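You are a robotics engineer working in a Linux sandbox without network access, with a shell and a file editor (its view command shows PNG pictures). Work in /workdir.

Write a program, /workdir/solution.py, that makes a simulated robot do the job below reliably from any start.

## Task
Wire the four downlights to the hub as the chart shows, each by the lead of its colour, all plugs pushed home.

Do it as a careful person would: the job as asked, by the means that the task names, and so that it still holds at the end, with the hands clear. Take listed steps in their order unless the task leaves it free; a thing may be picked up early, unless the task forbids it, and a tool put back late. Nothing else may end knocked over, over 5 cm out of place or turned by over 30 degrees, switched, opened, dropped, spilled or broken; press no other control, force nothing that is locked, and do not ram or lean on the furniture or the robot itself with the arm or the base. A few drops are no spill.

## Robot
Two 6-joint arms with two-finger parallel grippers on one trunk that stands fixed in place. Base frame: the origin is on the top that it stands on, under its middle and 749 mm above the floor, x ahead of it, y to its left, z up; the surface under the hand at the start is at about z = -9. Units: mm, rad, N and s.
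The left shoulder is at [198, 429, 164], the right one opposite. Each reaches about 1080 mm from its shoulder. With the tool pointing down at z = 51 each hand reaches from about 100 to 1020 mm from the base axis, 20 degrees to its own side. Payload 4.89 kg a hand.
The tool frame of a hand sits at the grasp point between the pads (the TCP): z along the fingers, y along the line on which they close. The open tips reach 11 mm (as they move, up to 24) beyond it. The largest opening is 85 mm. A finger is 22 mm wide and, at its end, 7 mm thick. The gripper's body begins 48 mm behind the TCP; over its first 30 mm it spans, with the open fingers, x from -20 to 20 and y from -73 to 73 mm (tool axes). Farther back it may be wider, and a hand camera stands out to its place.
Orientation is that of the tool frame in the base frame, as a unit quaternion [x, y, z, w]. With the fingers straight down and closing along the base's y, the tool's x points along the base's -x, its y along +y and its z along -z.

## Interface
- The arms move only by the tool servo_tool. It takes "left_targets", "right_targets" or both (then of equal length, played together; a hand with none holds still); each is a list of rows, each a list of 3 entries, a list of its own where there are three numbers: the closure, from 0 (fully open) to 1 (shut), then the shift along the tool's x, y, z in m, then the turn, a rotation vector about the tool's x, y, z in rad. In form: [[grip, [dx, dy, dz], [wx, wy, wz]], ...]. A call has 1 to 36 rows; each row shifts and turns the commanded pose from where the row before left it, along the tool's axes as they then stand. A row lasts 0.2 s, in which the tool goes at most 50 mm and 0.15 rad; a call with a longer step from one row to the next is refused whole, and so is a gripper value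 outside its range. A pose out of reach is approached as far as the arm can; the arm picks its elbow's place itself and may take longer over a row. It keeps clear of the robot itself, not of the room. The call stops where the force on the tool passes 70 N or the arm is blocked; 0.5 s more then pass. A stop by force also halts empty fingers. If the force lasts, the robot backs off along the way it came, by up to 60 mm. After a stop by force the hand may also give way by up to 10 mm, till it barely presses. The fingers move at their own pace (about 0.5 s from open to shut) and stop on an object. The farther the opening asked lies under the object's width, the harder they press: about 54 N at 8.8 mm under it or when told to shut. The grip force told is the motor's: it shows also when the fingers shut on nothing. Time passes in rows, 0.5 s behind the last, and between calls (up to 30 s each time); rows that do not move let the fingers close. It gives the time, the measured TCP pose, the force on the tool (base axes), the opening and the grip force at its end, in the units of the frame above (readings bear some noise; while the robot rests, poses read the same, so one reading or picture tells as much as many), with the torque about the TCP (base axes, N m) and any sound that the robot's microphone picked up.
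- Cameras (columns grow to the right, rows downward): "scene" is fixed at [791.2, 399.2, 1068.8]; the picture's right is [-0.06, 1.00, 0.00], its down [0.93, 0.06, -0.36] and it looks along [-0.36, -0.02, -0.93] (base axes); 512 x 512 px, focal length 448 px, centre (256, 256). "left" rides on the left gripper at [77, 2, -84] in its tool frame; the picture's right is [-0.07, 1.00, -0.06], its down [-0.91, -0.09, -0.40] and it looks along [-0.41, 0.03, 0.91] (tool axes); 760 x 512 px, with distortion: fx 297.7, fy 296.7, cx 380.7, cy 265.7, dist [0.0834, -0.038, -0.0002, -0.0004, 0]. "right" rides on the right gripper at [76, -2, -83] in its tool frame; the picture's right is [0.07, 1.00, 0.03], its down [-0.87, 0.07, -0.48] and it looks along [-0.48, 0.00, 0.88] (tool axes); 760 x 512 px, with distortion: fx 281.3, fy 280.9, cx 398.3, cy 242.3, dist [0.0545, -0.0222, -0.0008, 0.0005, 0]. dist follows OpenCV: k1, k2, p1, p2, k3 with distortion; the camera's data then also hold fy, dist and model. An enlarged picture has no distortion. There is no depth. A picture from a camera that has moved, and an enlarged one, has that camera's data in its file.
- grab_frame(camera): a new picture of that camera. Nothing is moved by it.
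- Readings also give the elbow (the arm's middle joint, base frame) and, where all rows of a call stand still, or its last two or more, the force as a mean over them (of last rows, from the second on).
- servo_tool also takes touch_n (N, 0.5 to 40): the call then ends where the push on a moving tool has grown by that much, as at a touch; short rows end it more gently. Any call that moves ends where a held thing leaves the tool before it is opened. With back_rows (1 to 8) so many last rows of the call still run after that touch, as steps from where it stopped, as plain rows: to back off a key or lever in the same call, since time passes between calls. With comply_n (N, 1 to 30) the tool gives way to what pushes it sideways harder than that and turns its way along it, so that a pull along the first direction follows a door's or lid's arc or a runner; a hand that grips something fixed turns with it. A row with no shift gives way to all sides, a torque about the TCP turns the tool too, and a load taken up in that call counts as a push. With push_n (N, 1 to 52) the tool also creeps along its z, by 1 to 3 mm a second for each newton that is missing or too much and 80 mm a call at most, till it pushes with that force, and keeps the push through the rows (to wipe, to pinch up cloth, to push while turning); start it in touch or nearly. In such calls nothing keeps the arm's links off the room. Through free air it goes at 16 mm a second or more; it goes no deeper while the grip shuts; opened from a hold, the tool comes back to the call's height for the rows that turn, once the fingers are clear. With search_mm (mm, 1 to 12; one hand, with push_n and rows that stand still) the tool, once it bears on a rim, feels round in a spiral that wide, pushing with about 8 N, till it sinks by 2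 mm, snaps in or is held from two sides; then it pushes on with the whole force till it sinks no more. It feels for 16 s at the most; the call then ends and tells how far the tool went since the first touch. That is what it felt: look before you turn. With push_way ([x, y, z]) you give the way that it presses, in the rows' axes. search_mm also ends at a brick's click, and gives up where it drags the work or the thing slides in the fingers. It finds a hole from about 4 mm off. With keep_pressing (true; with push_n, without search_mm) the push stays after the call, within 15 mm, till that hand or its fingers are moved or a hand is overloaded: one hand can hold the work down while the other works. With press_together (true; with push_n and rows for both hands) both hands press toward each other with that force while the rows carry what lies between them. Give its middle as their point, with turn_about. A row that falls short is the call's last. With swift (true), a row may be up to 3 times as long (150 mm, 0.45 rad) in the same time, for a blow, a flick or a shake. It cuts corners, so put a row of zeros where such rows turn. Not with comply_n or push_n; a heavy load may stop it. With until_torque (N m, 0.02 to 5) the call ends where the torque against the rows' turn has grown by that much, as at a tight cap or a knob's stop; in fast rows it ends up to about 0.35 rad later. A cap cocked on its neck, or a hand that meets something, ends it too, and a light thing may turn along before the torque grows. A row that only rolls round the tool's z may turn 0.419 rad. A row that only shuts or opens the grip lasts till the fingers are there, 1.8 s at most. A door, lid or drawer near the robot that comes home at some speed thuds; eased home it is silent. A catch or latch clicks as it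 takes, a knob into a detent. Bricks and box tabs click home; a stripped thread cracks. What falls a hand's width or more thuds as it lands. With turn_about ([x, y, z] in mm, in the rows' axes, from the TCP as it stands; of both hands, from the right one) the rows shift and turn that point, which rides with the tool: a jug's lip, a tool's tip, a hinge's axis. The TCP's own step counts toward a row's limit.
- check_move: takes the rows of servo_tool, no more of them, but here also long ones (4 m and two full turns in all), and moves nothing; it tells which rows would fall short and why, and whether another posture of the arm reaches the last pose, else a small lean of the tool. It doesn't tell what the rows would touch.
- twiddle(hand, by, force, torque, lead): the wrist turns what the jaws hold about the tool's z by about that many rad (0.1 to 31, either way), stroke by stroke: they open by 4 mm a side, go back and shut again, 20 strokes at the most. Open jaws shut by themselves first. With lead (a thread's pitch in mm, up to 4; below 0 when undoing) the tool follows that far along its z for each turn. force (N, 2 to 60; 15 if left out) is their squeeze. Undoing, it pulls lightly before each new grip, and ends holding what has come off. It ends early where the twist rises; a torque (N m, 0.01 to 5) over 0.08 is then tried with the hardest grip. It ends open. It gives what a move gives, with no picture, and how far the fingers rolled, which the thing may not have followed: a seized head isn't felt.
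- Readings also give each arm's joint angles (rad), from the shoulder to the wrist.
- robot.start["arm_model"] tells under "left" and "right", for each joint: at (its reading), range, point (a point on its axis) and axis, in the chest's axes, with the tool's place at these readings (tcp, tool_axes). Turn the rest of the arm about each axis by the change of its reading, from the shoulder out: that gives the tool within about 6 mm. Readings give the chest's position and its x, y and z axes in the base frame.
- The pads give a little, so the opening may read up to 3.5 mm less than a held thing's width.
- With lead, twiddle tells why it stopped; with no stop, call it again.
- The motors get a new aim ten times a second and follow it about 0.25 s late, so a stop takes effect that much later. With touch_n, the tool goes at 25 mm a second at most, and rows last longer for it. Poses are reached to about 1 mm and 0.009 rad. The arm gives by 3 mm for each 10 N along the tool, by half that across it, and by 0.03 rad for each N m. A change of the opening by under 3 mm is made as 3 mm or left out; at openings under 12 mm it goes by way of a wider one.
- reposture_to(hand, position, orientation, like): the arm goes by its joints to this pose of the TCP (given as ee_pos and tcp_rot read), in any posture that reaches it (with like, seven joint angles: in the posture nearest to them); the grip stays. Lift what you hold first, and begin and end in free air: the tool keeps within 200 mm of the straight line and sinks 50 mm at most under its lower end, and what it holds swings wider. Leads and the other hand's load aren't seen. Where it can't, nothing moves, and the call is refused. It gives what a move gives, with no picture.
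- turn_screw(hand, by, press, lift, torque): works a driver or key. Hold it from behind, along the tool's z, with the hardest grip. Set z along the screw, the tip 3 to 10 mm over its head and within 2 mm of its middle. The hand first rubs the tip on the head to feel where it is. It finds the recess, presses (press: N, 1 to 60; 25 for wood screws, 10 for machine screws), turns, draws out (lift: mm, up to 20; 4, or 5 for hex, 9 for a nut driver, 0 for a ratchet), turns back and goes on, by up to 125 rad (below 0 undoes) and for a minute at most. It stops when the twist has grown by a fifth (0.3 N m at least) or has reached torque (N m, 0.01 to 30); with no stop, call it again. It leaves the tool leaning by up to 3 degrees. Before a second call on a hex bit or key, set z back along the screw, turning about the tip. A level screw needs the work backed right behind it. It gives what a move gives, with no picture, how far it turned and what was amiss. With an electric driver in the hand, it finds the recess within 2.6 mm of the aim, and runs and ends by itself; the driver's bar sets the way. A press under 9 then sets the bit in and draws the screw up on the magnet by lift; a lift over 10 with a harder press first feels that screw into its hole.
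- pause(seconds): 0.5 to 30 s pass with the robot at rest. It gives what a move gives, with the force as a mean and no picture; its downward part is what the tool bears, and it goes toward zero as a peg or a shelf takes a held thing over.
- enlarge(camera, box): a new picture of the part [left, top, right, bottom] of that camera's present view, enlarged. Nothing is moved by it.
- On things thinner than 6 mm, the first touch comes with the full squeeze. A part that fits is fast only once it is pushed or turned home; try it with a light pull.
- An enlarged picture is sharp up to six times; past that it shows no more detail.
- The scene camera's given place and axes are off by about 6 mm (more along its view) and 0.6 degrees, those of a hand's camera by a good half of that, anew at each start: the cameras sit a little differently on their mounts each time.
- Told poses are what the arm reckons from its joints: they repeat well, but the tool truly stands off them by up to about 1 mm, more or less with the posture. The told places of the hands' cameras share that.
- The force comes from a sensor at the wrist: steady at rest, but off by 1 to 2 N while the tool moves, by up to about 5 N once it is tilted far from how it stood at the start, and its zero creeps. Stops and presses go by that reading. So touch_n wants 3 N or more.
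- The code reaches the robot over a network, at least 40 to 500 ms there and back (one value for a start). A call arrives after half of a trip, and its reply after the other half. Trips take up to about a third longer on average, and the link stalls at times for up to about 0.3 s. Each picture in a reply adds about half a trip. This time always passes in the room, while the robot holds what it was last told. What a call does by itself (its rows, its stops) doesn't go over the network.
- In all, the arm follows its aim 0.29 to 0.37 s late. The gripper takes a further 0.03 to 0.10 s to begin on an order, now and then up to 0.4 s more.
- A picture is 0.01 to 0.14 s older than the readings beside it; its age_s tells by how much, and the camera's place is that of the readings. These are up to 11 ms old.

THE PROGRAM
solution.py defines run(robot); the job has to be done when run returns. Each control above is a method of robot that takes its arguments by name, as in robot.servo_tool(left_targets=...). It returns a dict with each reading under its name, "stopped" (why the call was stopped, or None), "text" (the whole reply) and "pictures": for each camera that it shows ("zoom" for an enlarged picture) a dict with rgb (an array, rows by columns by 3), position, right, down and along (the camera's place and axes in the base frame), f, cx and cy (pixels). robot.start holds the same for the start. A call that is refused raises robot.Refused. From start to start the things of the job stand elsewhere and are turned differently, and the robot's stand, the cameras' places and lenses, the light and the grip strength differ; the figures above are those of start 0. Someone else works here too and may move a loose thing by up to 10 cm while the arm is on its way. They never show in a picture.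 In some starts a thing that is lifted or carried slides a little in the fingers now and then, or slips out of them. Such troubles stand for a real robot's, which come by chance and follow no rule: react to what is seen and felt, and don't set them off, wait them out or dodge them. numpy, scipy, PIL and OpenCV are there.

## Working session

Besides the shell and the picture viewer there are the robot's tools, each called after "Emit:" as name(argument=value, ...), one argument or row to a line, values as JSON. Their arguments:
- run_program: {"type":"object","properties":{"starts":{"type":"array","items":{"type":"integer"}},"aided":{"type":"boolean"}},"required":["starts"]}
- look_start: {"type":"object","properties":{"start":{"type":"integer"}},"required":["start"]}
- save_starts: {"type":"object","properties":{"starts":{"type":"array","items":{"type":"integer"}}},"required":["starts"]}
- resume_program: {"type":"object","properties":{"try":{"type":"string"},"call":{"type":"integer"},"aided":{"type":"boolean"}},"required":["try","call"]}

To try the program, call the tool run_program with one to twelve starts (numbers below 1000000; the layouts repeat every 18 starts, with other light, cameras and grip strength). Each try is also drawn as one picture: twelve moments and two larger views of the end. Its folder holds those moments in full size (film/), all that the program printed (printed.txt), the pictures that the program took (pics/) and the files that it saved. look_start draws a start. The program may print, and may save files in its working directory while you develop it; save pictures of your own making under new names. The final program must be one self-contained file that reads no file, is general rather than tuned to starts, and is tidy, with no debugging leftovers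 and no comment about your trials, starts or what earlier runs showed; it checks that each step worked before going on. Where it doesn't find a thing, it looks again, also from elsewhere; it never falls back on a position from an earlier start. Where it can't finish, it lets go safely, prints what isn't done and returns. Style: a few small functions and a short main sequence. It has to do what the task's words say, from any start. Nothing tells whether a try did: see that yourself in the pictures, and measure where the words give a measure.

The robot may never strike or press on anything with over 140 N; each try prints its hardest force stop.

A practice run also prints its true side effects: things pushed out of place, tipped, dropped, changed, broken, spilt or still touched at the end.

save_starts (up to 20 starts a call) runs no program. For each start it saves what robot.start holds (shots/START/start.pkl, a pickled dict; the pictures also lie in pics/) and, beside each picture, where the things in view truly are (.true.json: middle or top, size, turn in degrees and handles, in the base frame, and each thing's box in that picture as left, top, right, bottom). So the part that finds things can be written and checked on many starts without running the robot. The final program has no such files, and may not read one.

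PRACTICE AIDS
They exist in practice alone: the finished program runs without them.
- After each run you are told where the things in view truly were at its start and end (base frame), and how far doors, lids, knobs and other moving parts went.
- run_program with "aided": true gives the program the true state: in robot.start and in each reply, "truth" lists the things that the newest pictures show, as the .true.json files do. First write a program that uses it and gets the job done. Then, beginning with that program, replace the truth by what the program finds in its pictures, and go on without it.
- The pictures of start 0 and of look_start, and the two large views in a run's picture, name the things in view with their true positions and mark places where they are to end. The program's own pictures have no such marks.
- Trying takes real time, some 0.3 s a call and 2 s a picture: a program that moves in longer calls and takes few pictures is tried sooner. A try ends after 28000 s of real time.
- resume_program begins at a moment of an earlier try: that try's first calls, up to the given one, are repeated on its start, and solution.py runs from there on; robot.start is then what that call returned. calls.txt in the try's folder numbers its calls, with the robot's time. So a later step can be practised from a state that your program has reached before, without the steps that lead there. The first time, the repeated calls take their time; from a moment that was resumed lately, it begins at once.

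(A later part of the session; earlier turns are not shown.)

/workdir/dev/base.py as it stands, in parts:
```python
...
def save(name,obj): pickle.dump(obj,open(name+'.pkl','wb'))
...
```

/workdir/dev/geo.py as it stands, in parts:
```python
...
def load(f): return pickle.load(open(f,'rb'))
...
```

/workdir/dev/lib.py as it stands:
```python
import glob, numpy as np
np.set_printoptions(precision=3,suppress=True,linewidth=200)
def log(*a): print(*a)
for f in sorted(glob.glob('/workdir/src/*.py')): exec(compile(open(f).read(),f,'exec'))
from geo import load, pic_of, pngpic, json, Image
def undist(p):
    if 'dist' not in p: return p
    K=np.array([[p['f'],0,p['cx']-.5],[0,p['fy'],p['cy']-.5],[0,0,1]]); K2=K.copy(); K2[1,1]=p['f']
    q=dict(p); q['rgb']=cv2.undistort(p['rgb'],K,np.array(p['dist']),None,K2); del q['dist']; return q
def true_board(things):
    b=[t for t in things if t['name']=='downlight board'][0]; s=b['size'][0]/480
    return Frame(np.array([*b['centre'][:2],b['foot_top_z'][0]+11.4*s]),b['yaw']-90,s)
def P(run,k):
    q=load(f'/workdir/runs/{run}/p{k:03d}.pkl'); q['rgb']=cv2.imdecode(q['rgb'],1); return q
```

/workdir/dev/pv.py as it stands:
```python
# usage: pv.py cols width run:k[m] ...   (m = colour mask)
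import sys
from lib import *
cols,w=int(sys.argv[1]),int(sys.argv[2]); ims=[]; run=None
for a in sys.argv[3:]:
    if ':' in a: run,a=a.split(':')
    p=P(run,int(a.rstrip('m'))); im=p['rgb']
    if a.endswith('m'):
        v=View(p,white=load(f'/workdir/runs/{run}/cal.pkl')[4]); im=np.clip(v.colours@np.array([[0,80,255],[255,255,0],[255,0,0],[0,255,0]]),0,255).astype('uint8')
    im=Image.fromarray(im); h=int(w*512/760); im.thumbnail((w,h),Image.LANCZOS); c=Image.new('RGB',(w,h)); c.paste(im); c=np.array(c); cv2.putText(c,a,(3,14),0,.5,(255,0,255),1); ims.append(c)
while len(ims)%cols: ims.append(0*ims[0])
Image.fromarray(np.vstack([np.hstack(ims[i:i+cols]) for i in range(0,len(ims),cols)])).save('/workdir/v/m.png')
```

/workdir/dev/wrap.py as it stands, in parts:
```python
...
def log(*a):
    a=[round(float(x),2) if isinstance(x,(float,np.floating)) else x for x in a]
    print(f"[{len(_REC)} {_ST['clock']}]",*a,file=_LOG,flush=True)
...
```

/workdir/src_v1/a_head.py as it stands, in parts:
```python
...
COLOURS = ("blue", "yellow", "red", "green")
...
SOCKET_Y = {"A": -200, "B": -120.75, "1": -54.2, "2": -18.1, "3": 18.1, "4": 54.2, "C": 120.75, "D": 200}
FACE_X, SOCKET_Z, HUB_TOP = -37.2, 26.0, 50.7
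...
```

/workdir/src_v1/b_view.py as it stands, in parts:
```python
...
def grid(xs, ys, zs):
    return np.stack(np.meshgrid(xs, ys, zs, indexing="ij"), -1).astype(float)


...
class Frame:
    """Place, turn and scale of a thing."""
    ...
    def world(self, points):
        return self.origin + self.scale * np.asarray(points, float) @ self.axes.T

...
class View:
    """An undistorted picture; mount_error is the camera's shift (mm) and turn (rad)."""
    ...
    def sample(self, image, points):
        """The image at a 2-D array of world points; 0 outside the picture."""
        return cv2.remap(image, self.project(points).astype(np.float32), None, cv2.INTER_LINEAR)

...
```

```bash
cd /workdir && export PYTHONPATH=dev:$PYTHONPATH; f(){ sed -E 's/\(left hand\): the force on the tool changed.*/touch/; s/ +/ /g' runs/$1/log.txt | grep -vE " found |choices|\(right| push |hold |carried" | cut -c1-150; }; f 013_start0 | grep -m1 -A9 "plug A yel"; f 013_start0 | grep -E "(held|inspect) yellow" | tail -n +5 | head -7; echo; f 013_start4 | grep -m4 -E "held|snap"; grep -h "out of reach" runs/013*/log.txt | cut -c1-60; grep -l "out of reach" runs/013*/log.txt; echo; grep -H " held " runs/013*/log.txt | sed -E 's/ +/ /g; s/runs.013_//; s/.log.txt//' | awk '{for(i=1;i<=NF;i++) if($i=="slid") s=$(i+1); t=$NF; if(s>2.2||t<85||t>95) print}' | grep -v "start0:\|start4:" | sed -E 's/\] held ([a-z]+) \[[^]]*\]/] \1/'; python dev/pv.py 4 330 013_start0:248 269 013_start16:211 013_start4:34
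```

```text
[218 404.6] === plug A yellow
[222 409.3] inspect yellow [ 136.68 -170.73 5.54] [-91.49 -1.05 -2.76] 0.03 true [0.2 0.65 0.38] tilt 90
[222 409.3] grasp [-1.65 -0.93 19.19] [0. 0. 0.] 21.14 0.0 True
[224 414.3] down -0.22 [-0.48 -0.32 -0.22 -0. 0.11 -0.04] [-0.1 0.5 0.8] 21.2
[225 415.4] gripped 12.4 [ 2.21 0. -19.17] -1.1 [0.1 1.4 0.9]
[227 424.0] held yellow [ 10.17 -199.94 43.8 ] [179.85 -10.49 -0.27] 0.11 [ 0.09 0.52 -1.25] slid 1.37 12.4 true [-0.73 -0.67 0.68] tilt 89
[248 449.4] held yellow [ 10.36 -199.71 39.23] [179.81 -4.26 -0.04] 0.07 [-0.38 0.02 -0.91] slid 1.0 12.4 true [-0.54 -0.44 2.3 ] tilt 79
[269 474.3] held yellow [ 9.86 -200.4 42.29] [179.82 -4.74 -0.04] 0.06 [-0.11 0.08 -0.91] slid 0.93 12.4 true [-0.32 -0.45 2.21] tilt 79
[293 504.9] FAILED the yellow plug didn't go into socket A
[295 507.6] survey [ True True True True] [-6.98 0.42 -6.13 0.44 -3.54 0.6 -2.65 0.67]
[248 449.4] held yellow [ 10.36 -199.71 39.23] [179.81 -4.26 -0.04] 0.07 [-0.38 0.02 -0.91] slid 1.0 12.4 true [-0.54 -0.44 2.3 ] tilt 79
[269 474.3] held yellow [ 9.86 -200.4 42.29] [179.82 -4.74 -0.04] 0.06 [-0.11 0.08 -0.91] slid 0.93 12.4 true [-0.32 -0.45 2.21] tilt 79
[299 511.6] inspect yellow [ 26.16 -199.62 5.65] [-170.21 -0.66 0.57] 0.01 true [-0.87 -0.31 0.27] tilt 90
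[304 522.5] held yellow [ 10.54 -199.57 43.63] [179.68 -7.2 -0.14] 0.12 [ 0.17 0.08 -1.16] slid 1.19 12.4 true [-0.33 0.16 0.85] tilt 90
[325 547.7] held yellow [ 9.94 -200.24 39.57] [179.38 -7.06 -0.27] 0.08 [-0.5 0.47 -0.84] slid 1.1 12.4 true [-0.23 0.19 1.96] tilt 83
[346 572.8] held yellow [ 9.82 -200. 42.33] [179.42 -2.73 -0. ] 0.1 [-0.38 0.28 -0.56] slid 0.74 12.4 true [-0.34 -0.98 2.17] tilt 83
[375 609.1] inspect yellow [ 26.93 -199.95 5.7 ] [-172.33 -0.38 -0.46] 0.02 true [-0.64 0.3 0.21] tilt 90

[34 69.5] held blue [ 3.39 -120.49 42.56] [179.98 -5.15 0.17] 0.02 [ 5.81 0.23 -1.8 ] slid 5.99 12.0 true [ 2.35 -0.08 1.21] tilt 89
[54 96.1] held blue [ 7.84 -120.51 40.23] [179.98 2.48 0.15] 0.04 [ 1.9 0.25 -0.15] slid 1.89 12.0 true [ 0.33 -0.23 1.5 ] tilt 84
[75 124.8] held blue [ 7.26 -120.8 43.31] [179.97 2.02 -0.11] 0.04 [ 1.75 0.28 -0.15] slid 1.75 12.0 true [0.54 0.13 1.48] tilt 84
[131 232.0] held blue [ 9.94 -54.21 45. ] [179.83 -0.24 -0.05] 0.02 [-0.06 0.09 0.14] slid 0.17 12.0 true [-0.08 0.24 0.81] tilt 90
[264 469.6]   > right hand out of reach, approached as far a
[205 409.1]   > right hand out of reach, approached as far a
[317 616.6]   > right hand out of reach, approached as far a
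runs/013_start13/log.txt
runs/013_start6/log.txt

start13:[99 179.3] blue [-179.79 -1.74 0.15] 0.02 [ 2.1 -0.34 -0.96] slid 2.47 12.8 true [-1.35 0.06 -0.42] tilt 90
```

View /workdir/v/m.png

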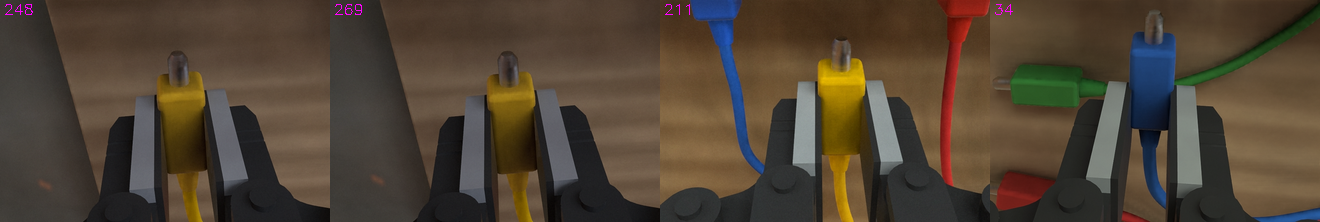

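```bash
cd /workdir && export PYTHONPATH=dev:$PYTHONPATH; sed -E 's/ +/ /g' runs/013_start16/log.txt | grep -vE " found |choices|\(right" | awk -F'[[ ]' '$2>=235 && $2<=298' | cut -c1-120 | grep -v "carried\|grasp\|down\|gripped"; grep -h "out of reach" runs/013*/log.txt | cut -c1-200 | head -1; python - <<'E'
from lib import *
R=load('runs/013_start16/rec.pkl')
for i in (215,216,217,218,220,222,224): r=R[i][2]; print(i+1,r['left_torque'],r['left_wrist_force'],r['right_wrist_force'],r['right_ee_pos'])
E
```

```text
[235 482.8] hold [-10.17 5.26 39.6 ]
[236 484.0] push 8.7 [10.97 -0.6 0.37] [ 5.09 -0.72 -2.9 ] 
[237 485.2] push 6.2 [10.34 -0.53 -0.13] [10.96 1.04 -3.1 ] 
[238 486.4] push 3.7 [ 9.7 -0.46 -0.63] [17.11 -0.89 -3.9 ] 
[243 493.7] held yellow [ 7.46 -18.4 42.39] [179.94 0.86 -0.06] 0.01 [0.7 0.31 0.07] slid 0.83 13.2 true [-0.38 -0.59 -0
[248 504.6] hold [-10.24 5.47 39.6 ]
[249 505.8] push 8.7 [10.41 -0.18 0.87] [4.88 0.77 0.5 ] 
[250 507.0] push 6.2 [ 9.99 -0.04 1.17] [11.87 -2.01 -0.4 ] 
[251 508.1] push 3.7 [9.21 0.04 2.27] [16.68 -1.45 0.1 ] 
[259 522.2] FAILED the yellow plug didn't go into socket 2
[261 524.9] survey [ True True True True] [ 1.81 -0.26 1.77 -0.38 1.69 -0.65 1.69 -0.69]
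[261 524.9] === plug A yellow
[265 530.7] inspect yellow [ 133.87 -248.79 5.87] [-102.1 2.99 4.5 ] 0.01 true [-0.73 1.02 -0.95] tilt 87
[270 548.0] held yellow [ 9.6 -200.62 44.99] [-179.49 -0.21 0.04] 0.02 [ 0.64 0.39 -0.3 ] slid 0.87 13.2 true [-1.38 -0.
[275 558.4] hold [-9.6 6.25 41.2 ]
[276 559.6] push 8.7 [8.69 0.08 0.57] [ 0.85 0.7 -0.5 ] 
[277 560.8] push 6.2 [7.63 0.01 0.37] [4.95 0.84 0. ] 
[278 562.0] push 3.7 [6.64 0.01 0.37] [10.96 1.6 -0.3 ] 
[279 563.2] push 1.2 [5.29 0.23 1.27] [13.51 1.03 0.1 ] 
[280 564.4] push -1.3 [5.15 0.23 1.47] [19.87 1.72 -0.8 ] 
[281 565.6] push -3.8 [3.45 0.52 1.27] [21. -0.12 0.4 ] 
[282 566.8] push -6.3 [2.96 0.45 1.47] [27.72 0.07 -1.9 ] 
[283 568.0] push -8.8 [2.82 0.45 1.57] [33.66 0.76 -0.9 ] 
[284 569.1] push -11.3 [2.61 0.52 1.87] [38.25 -1.58 -1.9 ] 
[285 570.3] > heard: snap
[285 570.3] push -13.8 [-1.21 0.24 1.57] [35.22 1.89 0.8 ] snap
[292 580.8] survey [ True True True True] [-0.09 0.39 -0.08 0.29 -0. 0.18 0.03 0.13]
[292 580.8] === plug 2 yellow
[296 585.7] inspect yellow [ 17.83 -17.44 6.11] [177.1 0. 6.93] 0.0 true [-0.07 -0.03 -0.21] tilt 90
[264 469.6]   > right hand out of reach, approached as far as the arm can: row 6 (row 6: joint 3 at its end (1 is at the shoul
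216 [0.09, -0.07, 0.02] [-0.6, -0.5, 0.7] [-9.9, -5.2, 39.6] [459.4, 148.0, 88.2]
217 [0.04, -0.02, 0.02] [0.5, 0.4, -0.5] [-9.8, -5.2, 39.8] [459.4, 148.0, 88.2]
218 [0.18, -0.06, 0.02] [5.1, 3.8, -0.3] [-9.6, -5.5, 40.0] [459.4, 148.0, 88.2]
219 [0.26, -0.12, -0.01] [7.0, 7.6, 0.5] [-9.8, -4.5, 39.1] [459.5, 148.0, 88.2]
221 [0.38, -0.37, 0.0] [14.9, 15.9, 0.3] [-9.7, -5.0, 39.8] [459.5, 148.0, 88.2]
223 [0.45, -0.52, -0.03] [19.3, 23.0, -1.4] [-9.5, -5.4, 40.1] [459.5, 148.0, 88.2]
225 [0.77, -0.72, -0.07] [29.5, 34.7, -2.0] [-9.6, -5.4, 39.9] [459.4, 147.9, 88.2]
```

```bash
cd /workdir && cat > dev/forces.py <<'E'
import re,glob,sys,numpy as np
for d in sorted(glob.glob('runs/'+sys.argv[1]+'_*')):
    out=[];cur=[]
    for l in open(d+'/log.txt'):
        if '=== plug' in l: s=l.split()[-2]
        if 'hold [' in l: cur=[]
        m=re.search(r'push (\S+) \[(.*?)\] \[(.*?)\] *(.*)',l)
        if m:
            p=np.array(m[2].split(),float); f=np.array(m[3].split(),float); cur.append((p,f))
            if 'snap' in m[4]:
                i=np.argmax([c[1][0] for c in cur]); p,f=cur[i]; out.append(f"{s}:{f[0]:.0f}N@{p[0]:.1f}({p[1]:.1f},{p[2]:.1f})")
    print(d[9:],' '.join(sorted(out)))
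E
python dev/forces.py 013; grep -h verify runs/013*/log.txt | sed -E 's/.*verify (.) \[/\1 /; s/\]//' | awk '{if($5>0.12||$2<-1||$2>1) printf "%s %s %s; ",$1,$2,$5}'
```

```text
start0 1:13N@-0.6(-0.0,1.0) 2:10N@1.1(0.2,-0.1) 3:9N@3.1(-0.6,0.6) 4:11N@3.8(-0.7,0.1) A:9N@3.6(-0.5,0.4) B:8N@0.5(-0.2,0.1) C:16N@-0.3(-0.2,0.4) D:10N@0.8(-0.2,2.3)
start1 1:9N@1.9(0.6,1.4) 3:11N@0.1(-0.3,0.6) 4:10N@-0.7(-1.0,-0.3) B:17N@1.1(-0.0,0.5) C:12N@1.9(-0.4,0.6) D:13N@0.0(-0.1,1.5)
start13 1:26N@-0.7(-0.1,0.3) 2:16N@3.4(0.1,-0.1) 3:20N@4.1(-0.9,1.0) 4:22N@2.6(-0.1,0.9) A:16N@4.0(-0.4,0.1) B:14N@2.9(-0.5,1.3) C:19N@-0.9(-0.6,0.8) D:31N@3.0(-0.1,2.5)
start16 1:27N@-0.6(0.6,0.8) 2:41N@-1.4(0.6,1.2) 3:34N@3.6(0.0,1.2) 4:41N@-1.3(-0.3,1.8) A:38N@2.6(0.5,1.9) B:26N@2.6(0.2,1.6) C:26N@3.8(0.3,2.4) D:37N@-0.8(0.5,1.6)
start17 2:11N@-0.1(0.0,-1.0) 3:13N@3.0(-0.1,-1.3) 4:11N@4.0(-0.2,-0.4) A:9N@2.9(-0.8,-1.1) B:10N@0.1(0.1,-1.6) C:9N@-0.6(-1.9,-0.2)
start2 1:16N@-0.5(0.3,2.3) 2:22N@3.6(0.1,1.6) 3:18N@3.2(-0.3,0.8) 4:16N@1.0(-0.8,1.4) A:16N@2.3(0.1,0.2) B:17N@2.3(-0.2,1.0) C:16N@3.7(-0.1,0.3) D:26N@2.8(0.0,1.2)
start3 1:22N@2.5(0.3,1.1) 2:22N@2.7(0.2,1.2) 3:21N@2.5(-0.5,1.7) 4:21N@2.4(-0.4,0.2) A:22N@3.0(-0.0,1.3) B:21N@3.1(-0.4,3.3) C:24N@2.9(-0.1,1.9) D:20N@2.3(-0.4,-0.1)
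start4 1:10N@3.2(0.5,-0.7) 2:15N@-0.8(0.1,0.2) 3:13N@-0.7(-0.0,1.5) 4:14N@2.4(-0.0,1.2) A:14N@1.9(0.1,1.0) B:11N@3.2(0.1,0.7) C:7N@2.4(0.4,0.6) D:13N@-0.7(-0.1,1.1)
start5 1:9N@3.9(0.5,2.3) 2:8N@-0.1(-0.0,0.1) 3:10N@3.3(-0.1,0.4) 4:10N@4.1(-0.6,-0.2) A:10N@4.4(-0.2,0.2) B:6N@4.6(-0.2,0.3) C:12N@-0.4(-0.1,0.0) D:6N@4.5(-0.1,-0.2)
start6 1:24N@-0.8(0.4,0.9) 2:25N@-0.5(0.5,0.9) 3:20N@0.2(-0.1,1.8) 4:24N@3.4(-0.5,1.0) A:20N@0.9(-0.0,0.3) B:26N@2.8(-0.3,1.2) C:20N@2.2(0.0,1.1) D:21N@0.0(-0.2,1.4)
start7 2:8N@2.6(0.2,0.6) 3:13N@-0.4(-0.4,0.3) 4:13N@0.1(-0.4,1.5) A:13N@-0.4(-0.2,1.3) B:8N@3.3(-0.1,1.8) C:12N@-0.5(-1.0,-0.4)
start8 1:5N@-0.1(-0.1,0.2) 2:5N@2.9(0.0,0.5) 3:5N@-0.5(-0.3,0.9) 4:9N@0.3(-0.6,0.3) A:5N@0.2(-0.3,0.8) B:6N@-0.2(-0.1,-0.1) C:6N@-0.4(-0.3,0.2) D:5N@-0.7(-0.0,0.5)
A -1.78 0.2; 2 -1.94 0.17; 3 -1.1 0.01; 4 -1.52 0.01; A -1.07 0.01; A -0.17 0.13; B -1.21 0.11; 1 -1.02 0.13; 2 0.46 0.2; A -1.34 0.41; B -1.32 0.17; 1 -0.11 0.22; 2 1.23 0.48; 4 -0.25 0.17; B -1.45 0.01; 
```

```bash
cd /workdir && export PYTHONPATH=dev:$PYTHONPATH; grep -E "verify [A2]|board|(inspect|held) yel" runs/013_start5/log.txt | sed -E 's/ +/ /g' | cut -c1-130 | head -12; grep -H "verify [A2]" runs/013_start{0,2,6,8}/log.txt | cut -c10-; k=$(grep -m1 "verify 2" runs/013_start5/log.txt | sed -E 's/^\[([0-9]+).*/\1/'); python dev/pv.py 4 330 013_start5:$k ${k}m 013_start0:227 227m
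```

```text
[20 38.9] board [471.85 240.98 12.08] 37.14 1.05 err [ 0.36 4.08 -1.15 0.1 0.06 -0.26] white [1.06 0.97 0.98] ([472.0, 241.0, 32.0
[218 466.2] FAILED the board has been moved
[236 499.0] board [514.24 270.65 12.05] 29.5 1.05 err [ 0.27 4.22 -1.24 0.11 0.12 -0.22] white [1.05 0.97 0.98] ([515.0, 271.0, 32
[283 602.6] inspect yellow [134.09 196.16 5.51] [78.11 -0.67 3.41] 0.1 true [ 0.46 -0.82 0.16] tilt 90
[288 630.0] held yellow [ 10.37 -17.46 43.46] [179.93 -1.87 -0.24] 0.07 [-0.01 -0.29 -0.58] slid 0.69 12.8 true [-0.68 -0.7 0.3 ] 
[309 665.6] inspect yellow [ 131.96 -160.88 5.54] [-108.58 -0.64 -2.64] 0.11 true [-0.96 1.13 0.13] tilt 90
[314 682.8] held yellow [ 10.55 -199.83 43.04] [179.94 -3.33 0.04] 0.1 [-0.18 -0.11 -0.76] slid 0.83 12.8 true [-0.94 -0.11 0.75] 
[333 714.6] verify A [-1.34 0.3 -0.01] 0.41
[335 717.3] verify 2 [ 1.23 -0. -0.01] 0.48
[343 729.2] inspect yellow [ -20.69 -199.24 24.06] [179.99 4.51 -5.29] 0.39 true [2.09 0.91 2.68] tilt 89
[349 738.5] inspect yellow [-15.71 -17.62 23.63] [-179.53 -0.57 -2.34] 0.43 true [8.26 0.33 2.13] tilt 90
[355 747.7] inspect yellow [ -21.54 -199.31 23.98] [180. 4.98 -5.36] 0.39 true [1.2 0.84 2.76] tilt 89
start0/log.txt:[399 644.3] verify A [-1.78  0.93 -0.01] 0.2
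start0/log.txt:[401 646.0] verify 2 [-1.94  0.49 -0.01] 0.17
start2/log.txt:[250 484.8] verify A [ 0.03  0.45 -0.  ] 0.04
start2/log.txt:[252 487.0] verify 2 [-0.03  0.19 -0.  ] 0.05
start6/log.txt:[311 606.2] verify A [-0.9   0.29  0.  ] 0.01
start6/log.txt:[313 609.2] verify 2 [-0.    0.19 -0.  ] 0.03
start8/log.txt:[296 561.7] verify A [-0.42  0.09 -0.  ] 0.02
start8/log.txt:[298 563.5] verify 2 [-0.36 -0.01 -0.  ] 0.03
```

View /workdir/v/m.png

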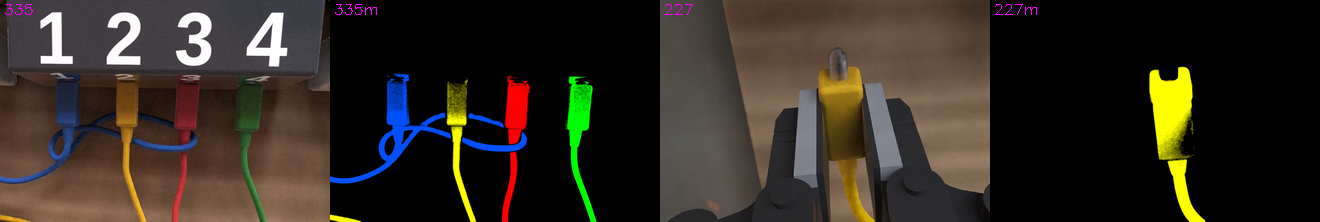

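```bash
cd /workdir && export PYTHONPATH=dev:$PYTHONPATH; cat > dev/t14.py <<'E'
from lib import *
import re,pickle
D={}
for d in sorted(glob.glob('runs/013_*'))+['runs/012_start9','runs/012_start10','runs/012_start15']:
    run=d[5:]; o,yaw,s,e,w=load(d+'/cal.pkl'); b=Frame(o,yaw,s); S={c:[] for c in COLOURS}; S['wood']=[]
    items=[(k,c,Frame(po,py,s,pp,pr)) for k,tag,c,po,py,pp,pr,*_ in load(d+'/fits.pkl')]
    ch=dict(zip('AB1234CD','yellow blue blue yellow red green green red'.split()))
    items+=[(int(k),ch[x],Frame(b.world([FACE_X+13,SOCKET_Y[x],26]),yaw+180,s)) for k,x in re.findall(r'^\[(\d+) \S+ verify (.)',open(d+'/log.txt').read(),re.M)]
    for k,c,p in items:
        v=View(P(run,k),e,w); im=cv2.GaussianBlur(v.rgb,(0,0),.7)
        S[c].append(v.sample(im,p.world(grid(np.arange(-10,11),np.arange(-4,5),3)[:,:,0])).reshape(-1,3))
        pts=b.world(grid(np.arange(0,140,2),np.arange(-230,230,2),0)[:,:,0]); q=v.sample(im,pts)
        ok=~ndimage.binary_dilation((v.sample(v.colours,pts).max(-1)>.3)|(q.min(-1)==0),iterations=4); S['wood'].append(q[ok])
    D[run]={k:np.concatenate(x) for k,x in S.items() if x}
pickle.dump(D,open('v/col.pkl','wb'))
E
python dev/t14.py; cat > dev/t15.py <<'E'
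from lib import *
D=load('v/col.pkl'); ims=[]
for run,S in D.items():
    im=np.zeros((200,270,3),np.float32)
    for c,col in (('wood',(1,1,1)),('blue',(.2,.4,1)),('yellow',(1,1,0)),('red',(1,0,0)),('green',(0,1,0))):
        if c not in S: continue
        r,g,b=S[c].T; t=S[c].max(1)+8
        h=np.histogram2d((g-b)/t,(r-g)/t,bins=(200,270),range=((-.7,.9),(-.8,1)))[0][::-1]
        im+=np.clip(np.log1p(h)/3,0,1)[...,None]*col
    im=np.uint8(np.clip(im,0,1)*255); im[112]=60; im[:,120]=60; cv2.putText(im,run[4:],(3,12),0,.4,(255,0,255)); ims.append(im)
Image.fromarray(np.vstack([np.hstack(ims[i:i+5]) for i in range(0,15,5)])).save('v/m.png')
E
python dev/t15.py
```

```text
(no output)
```

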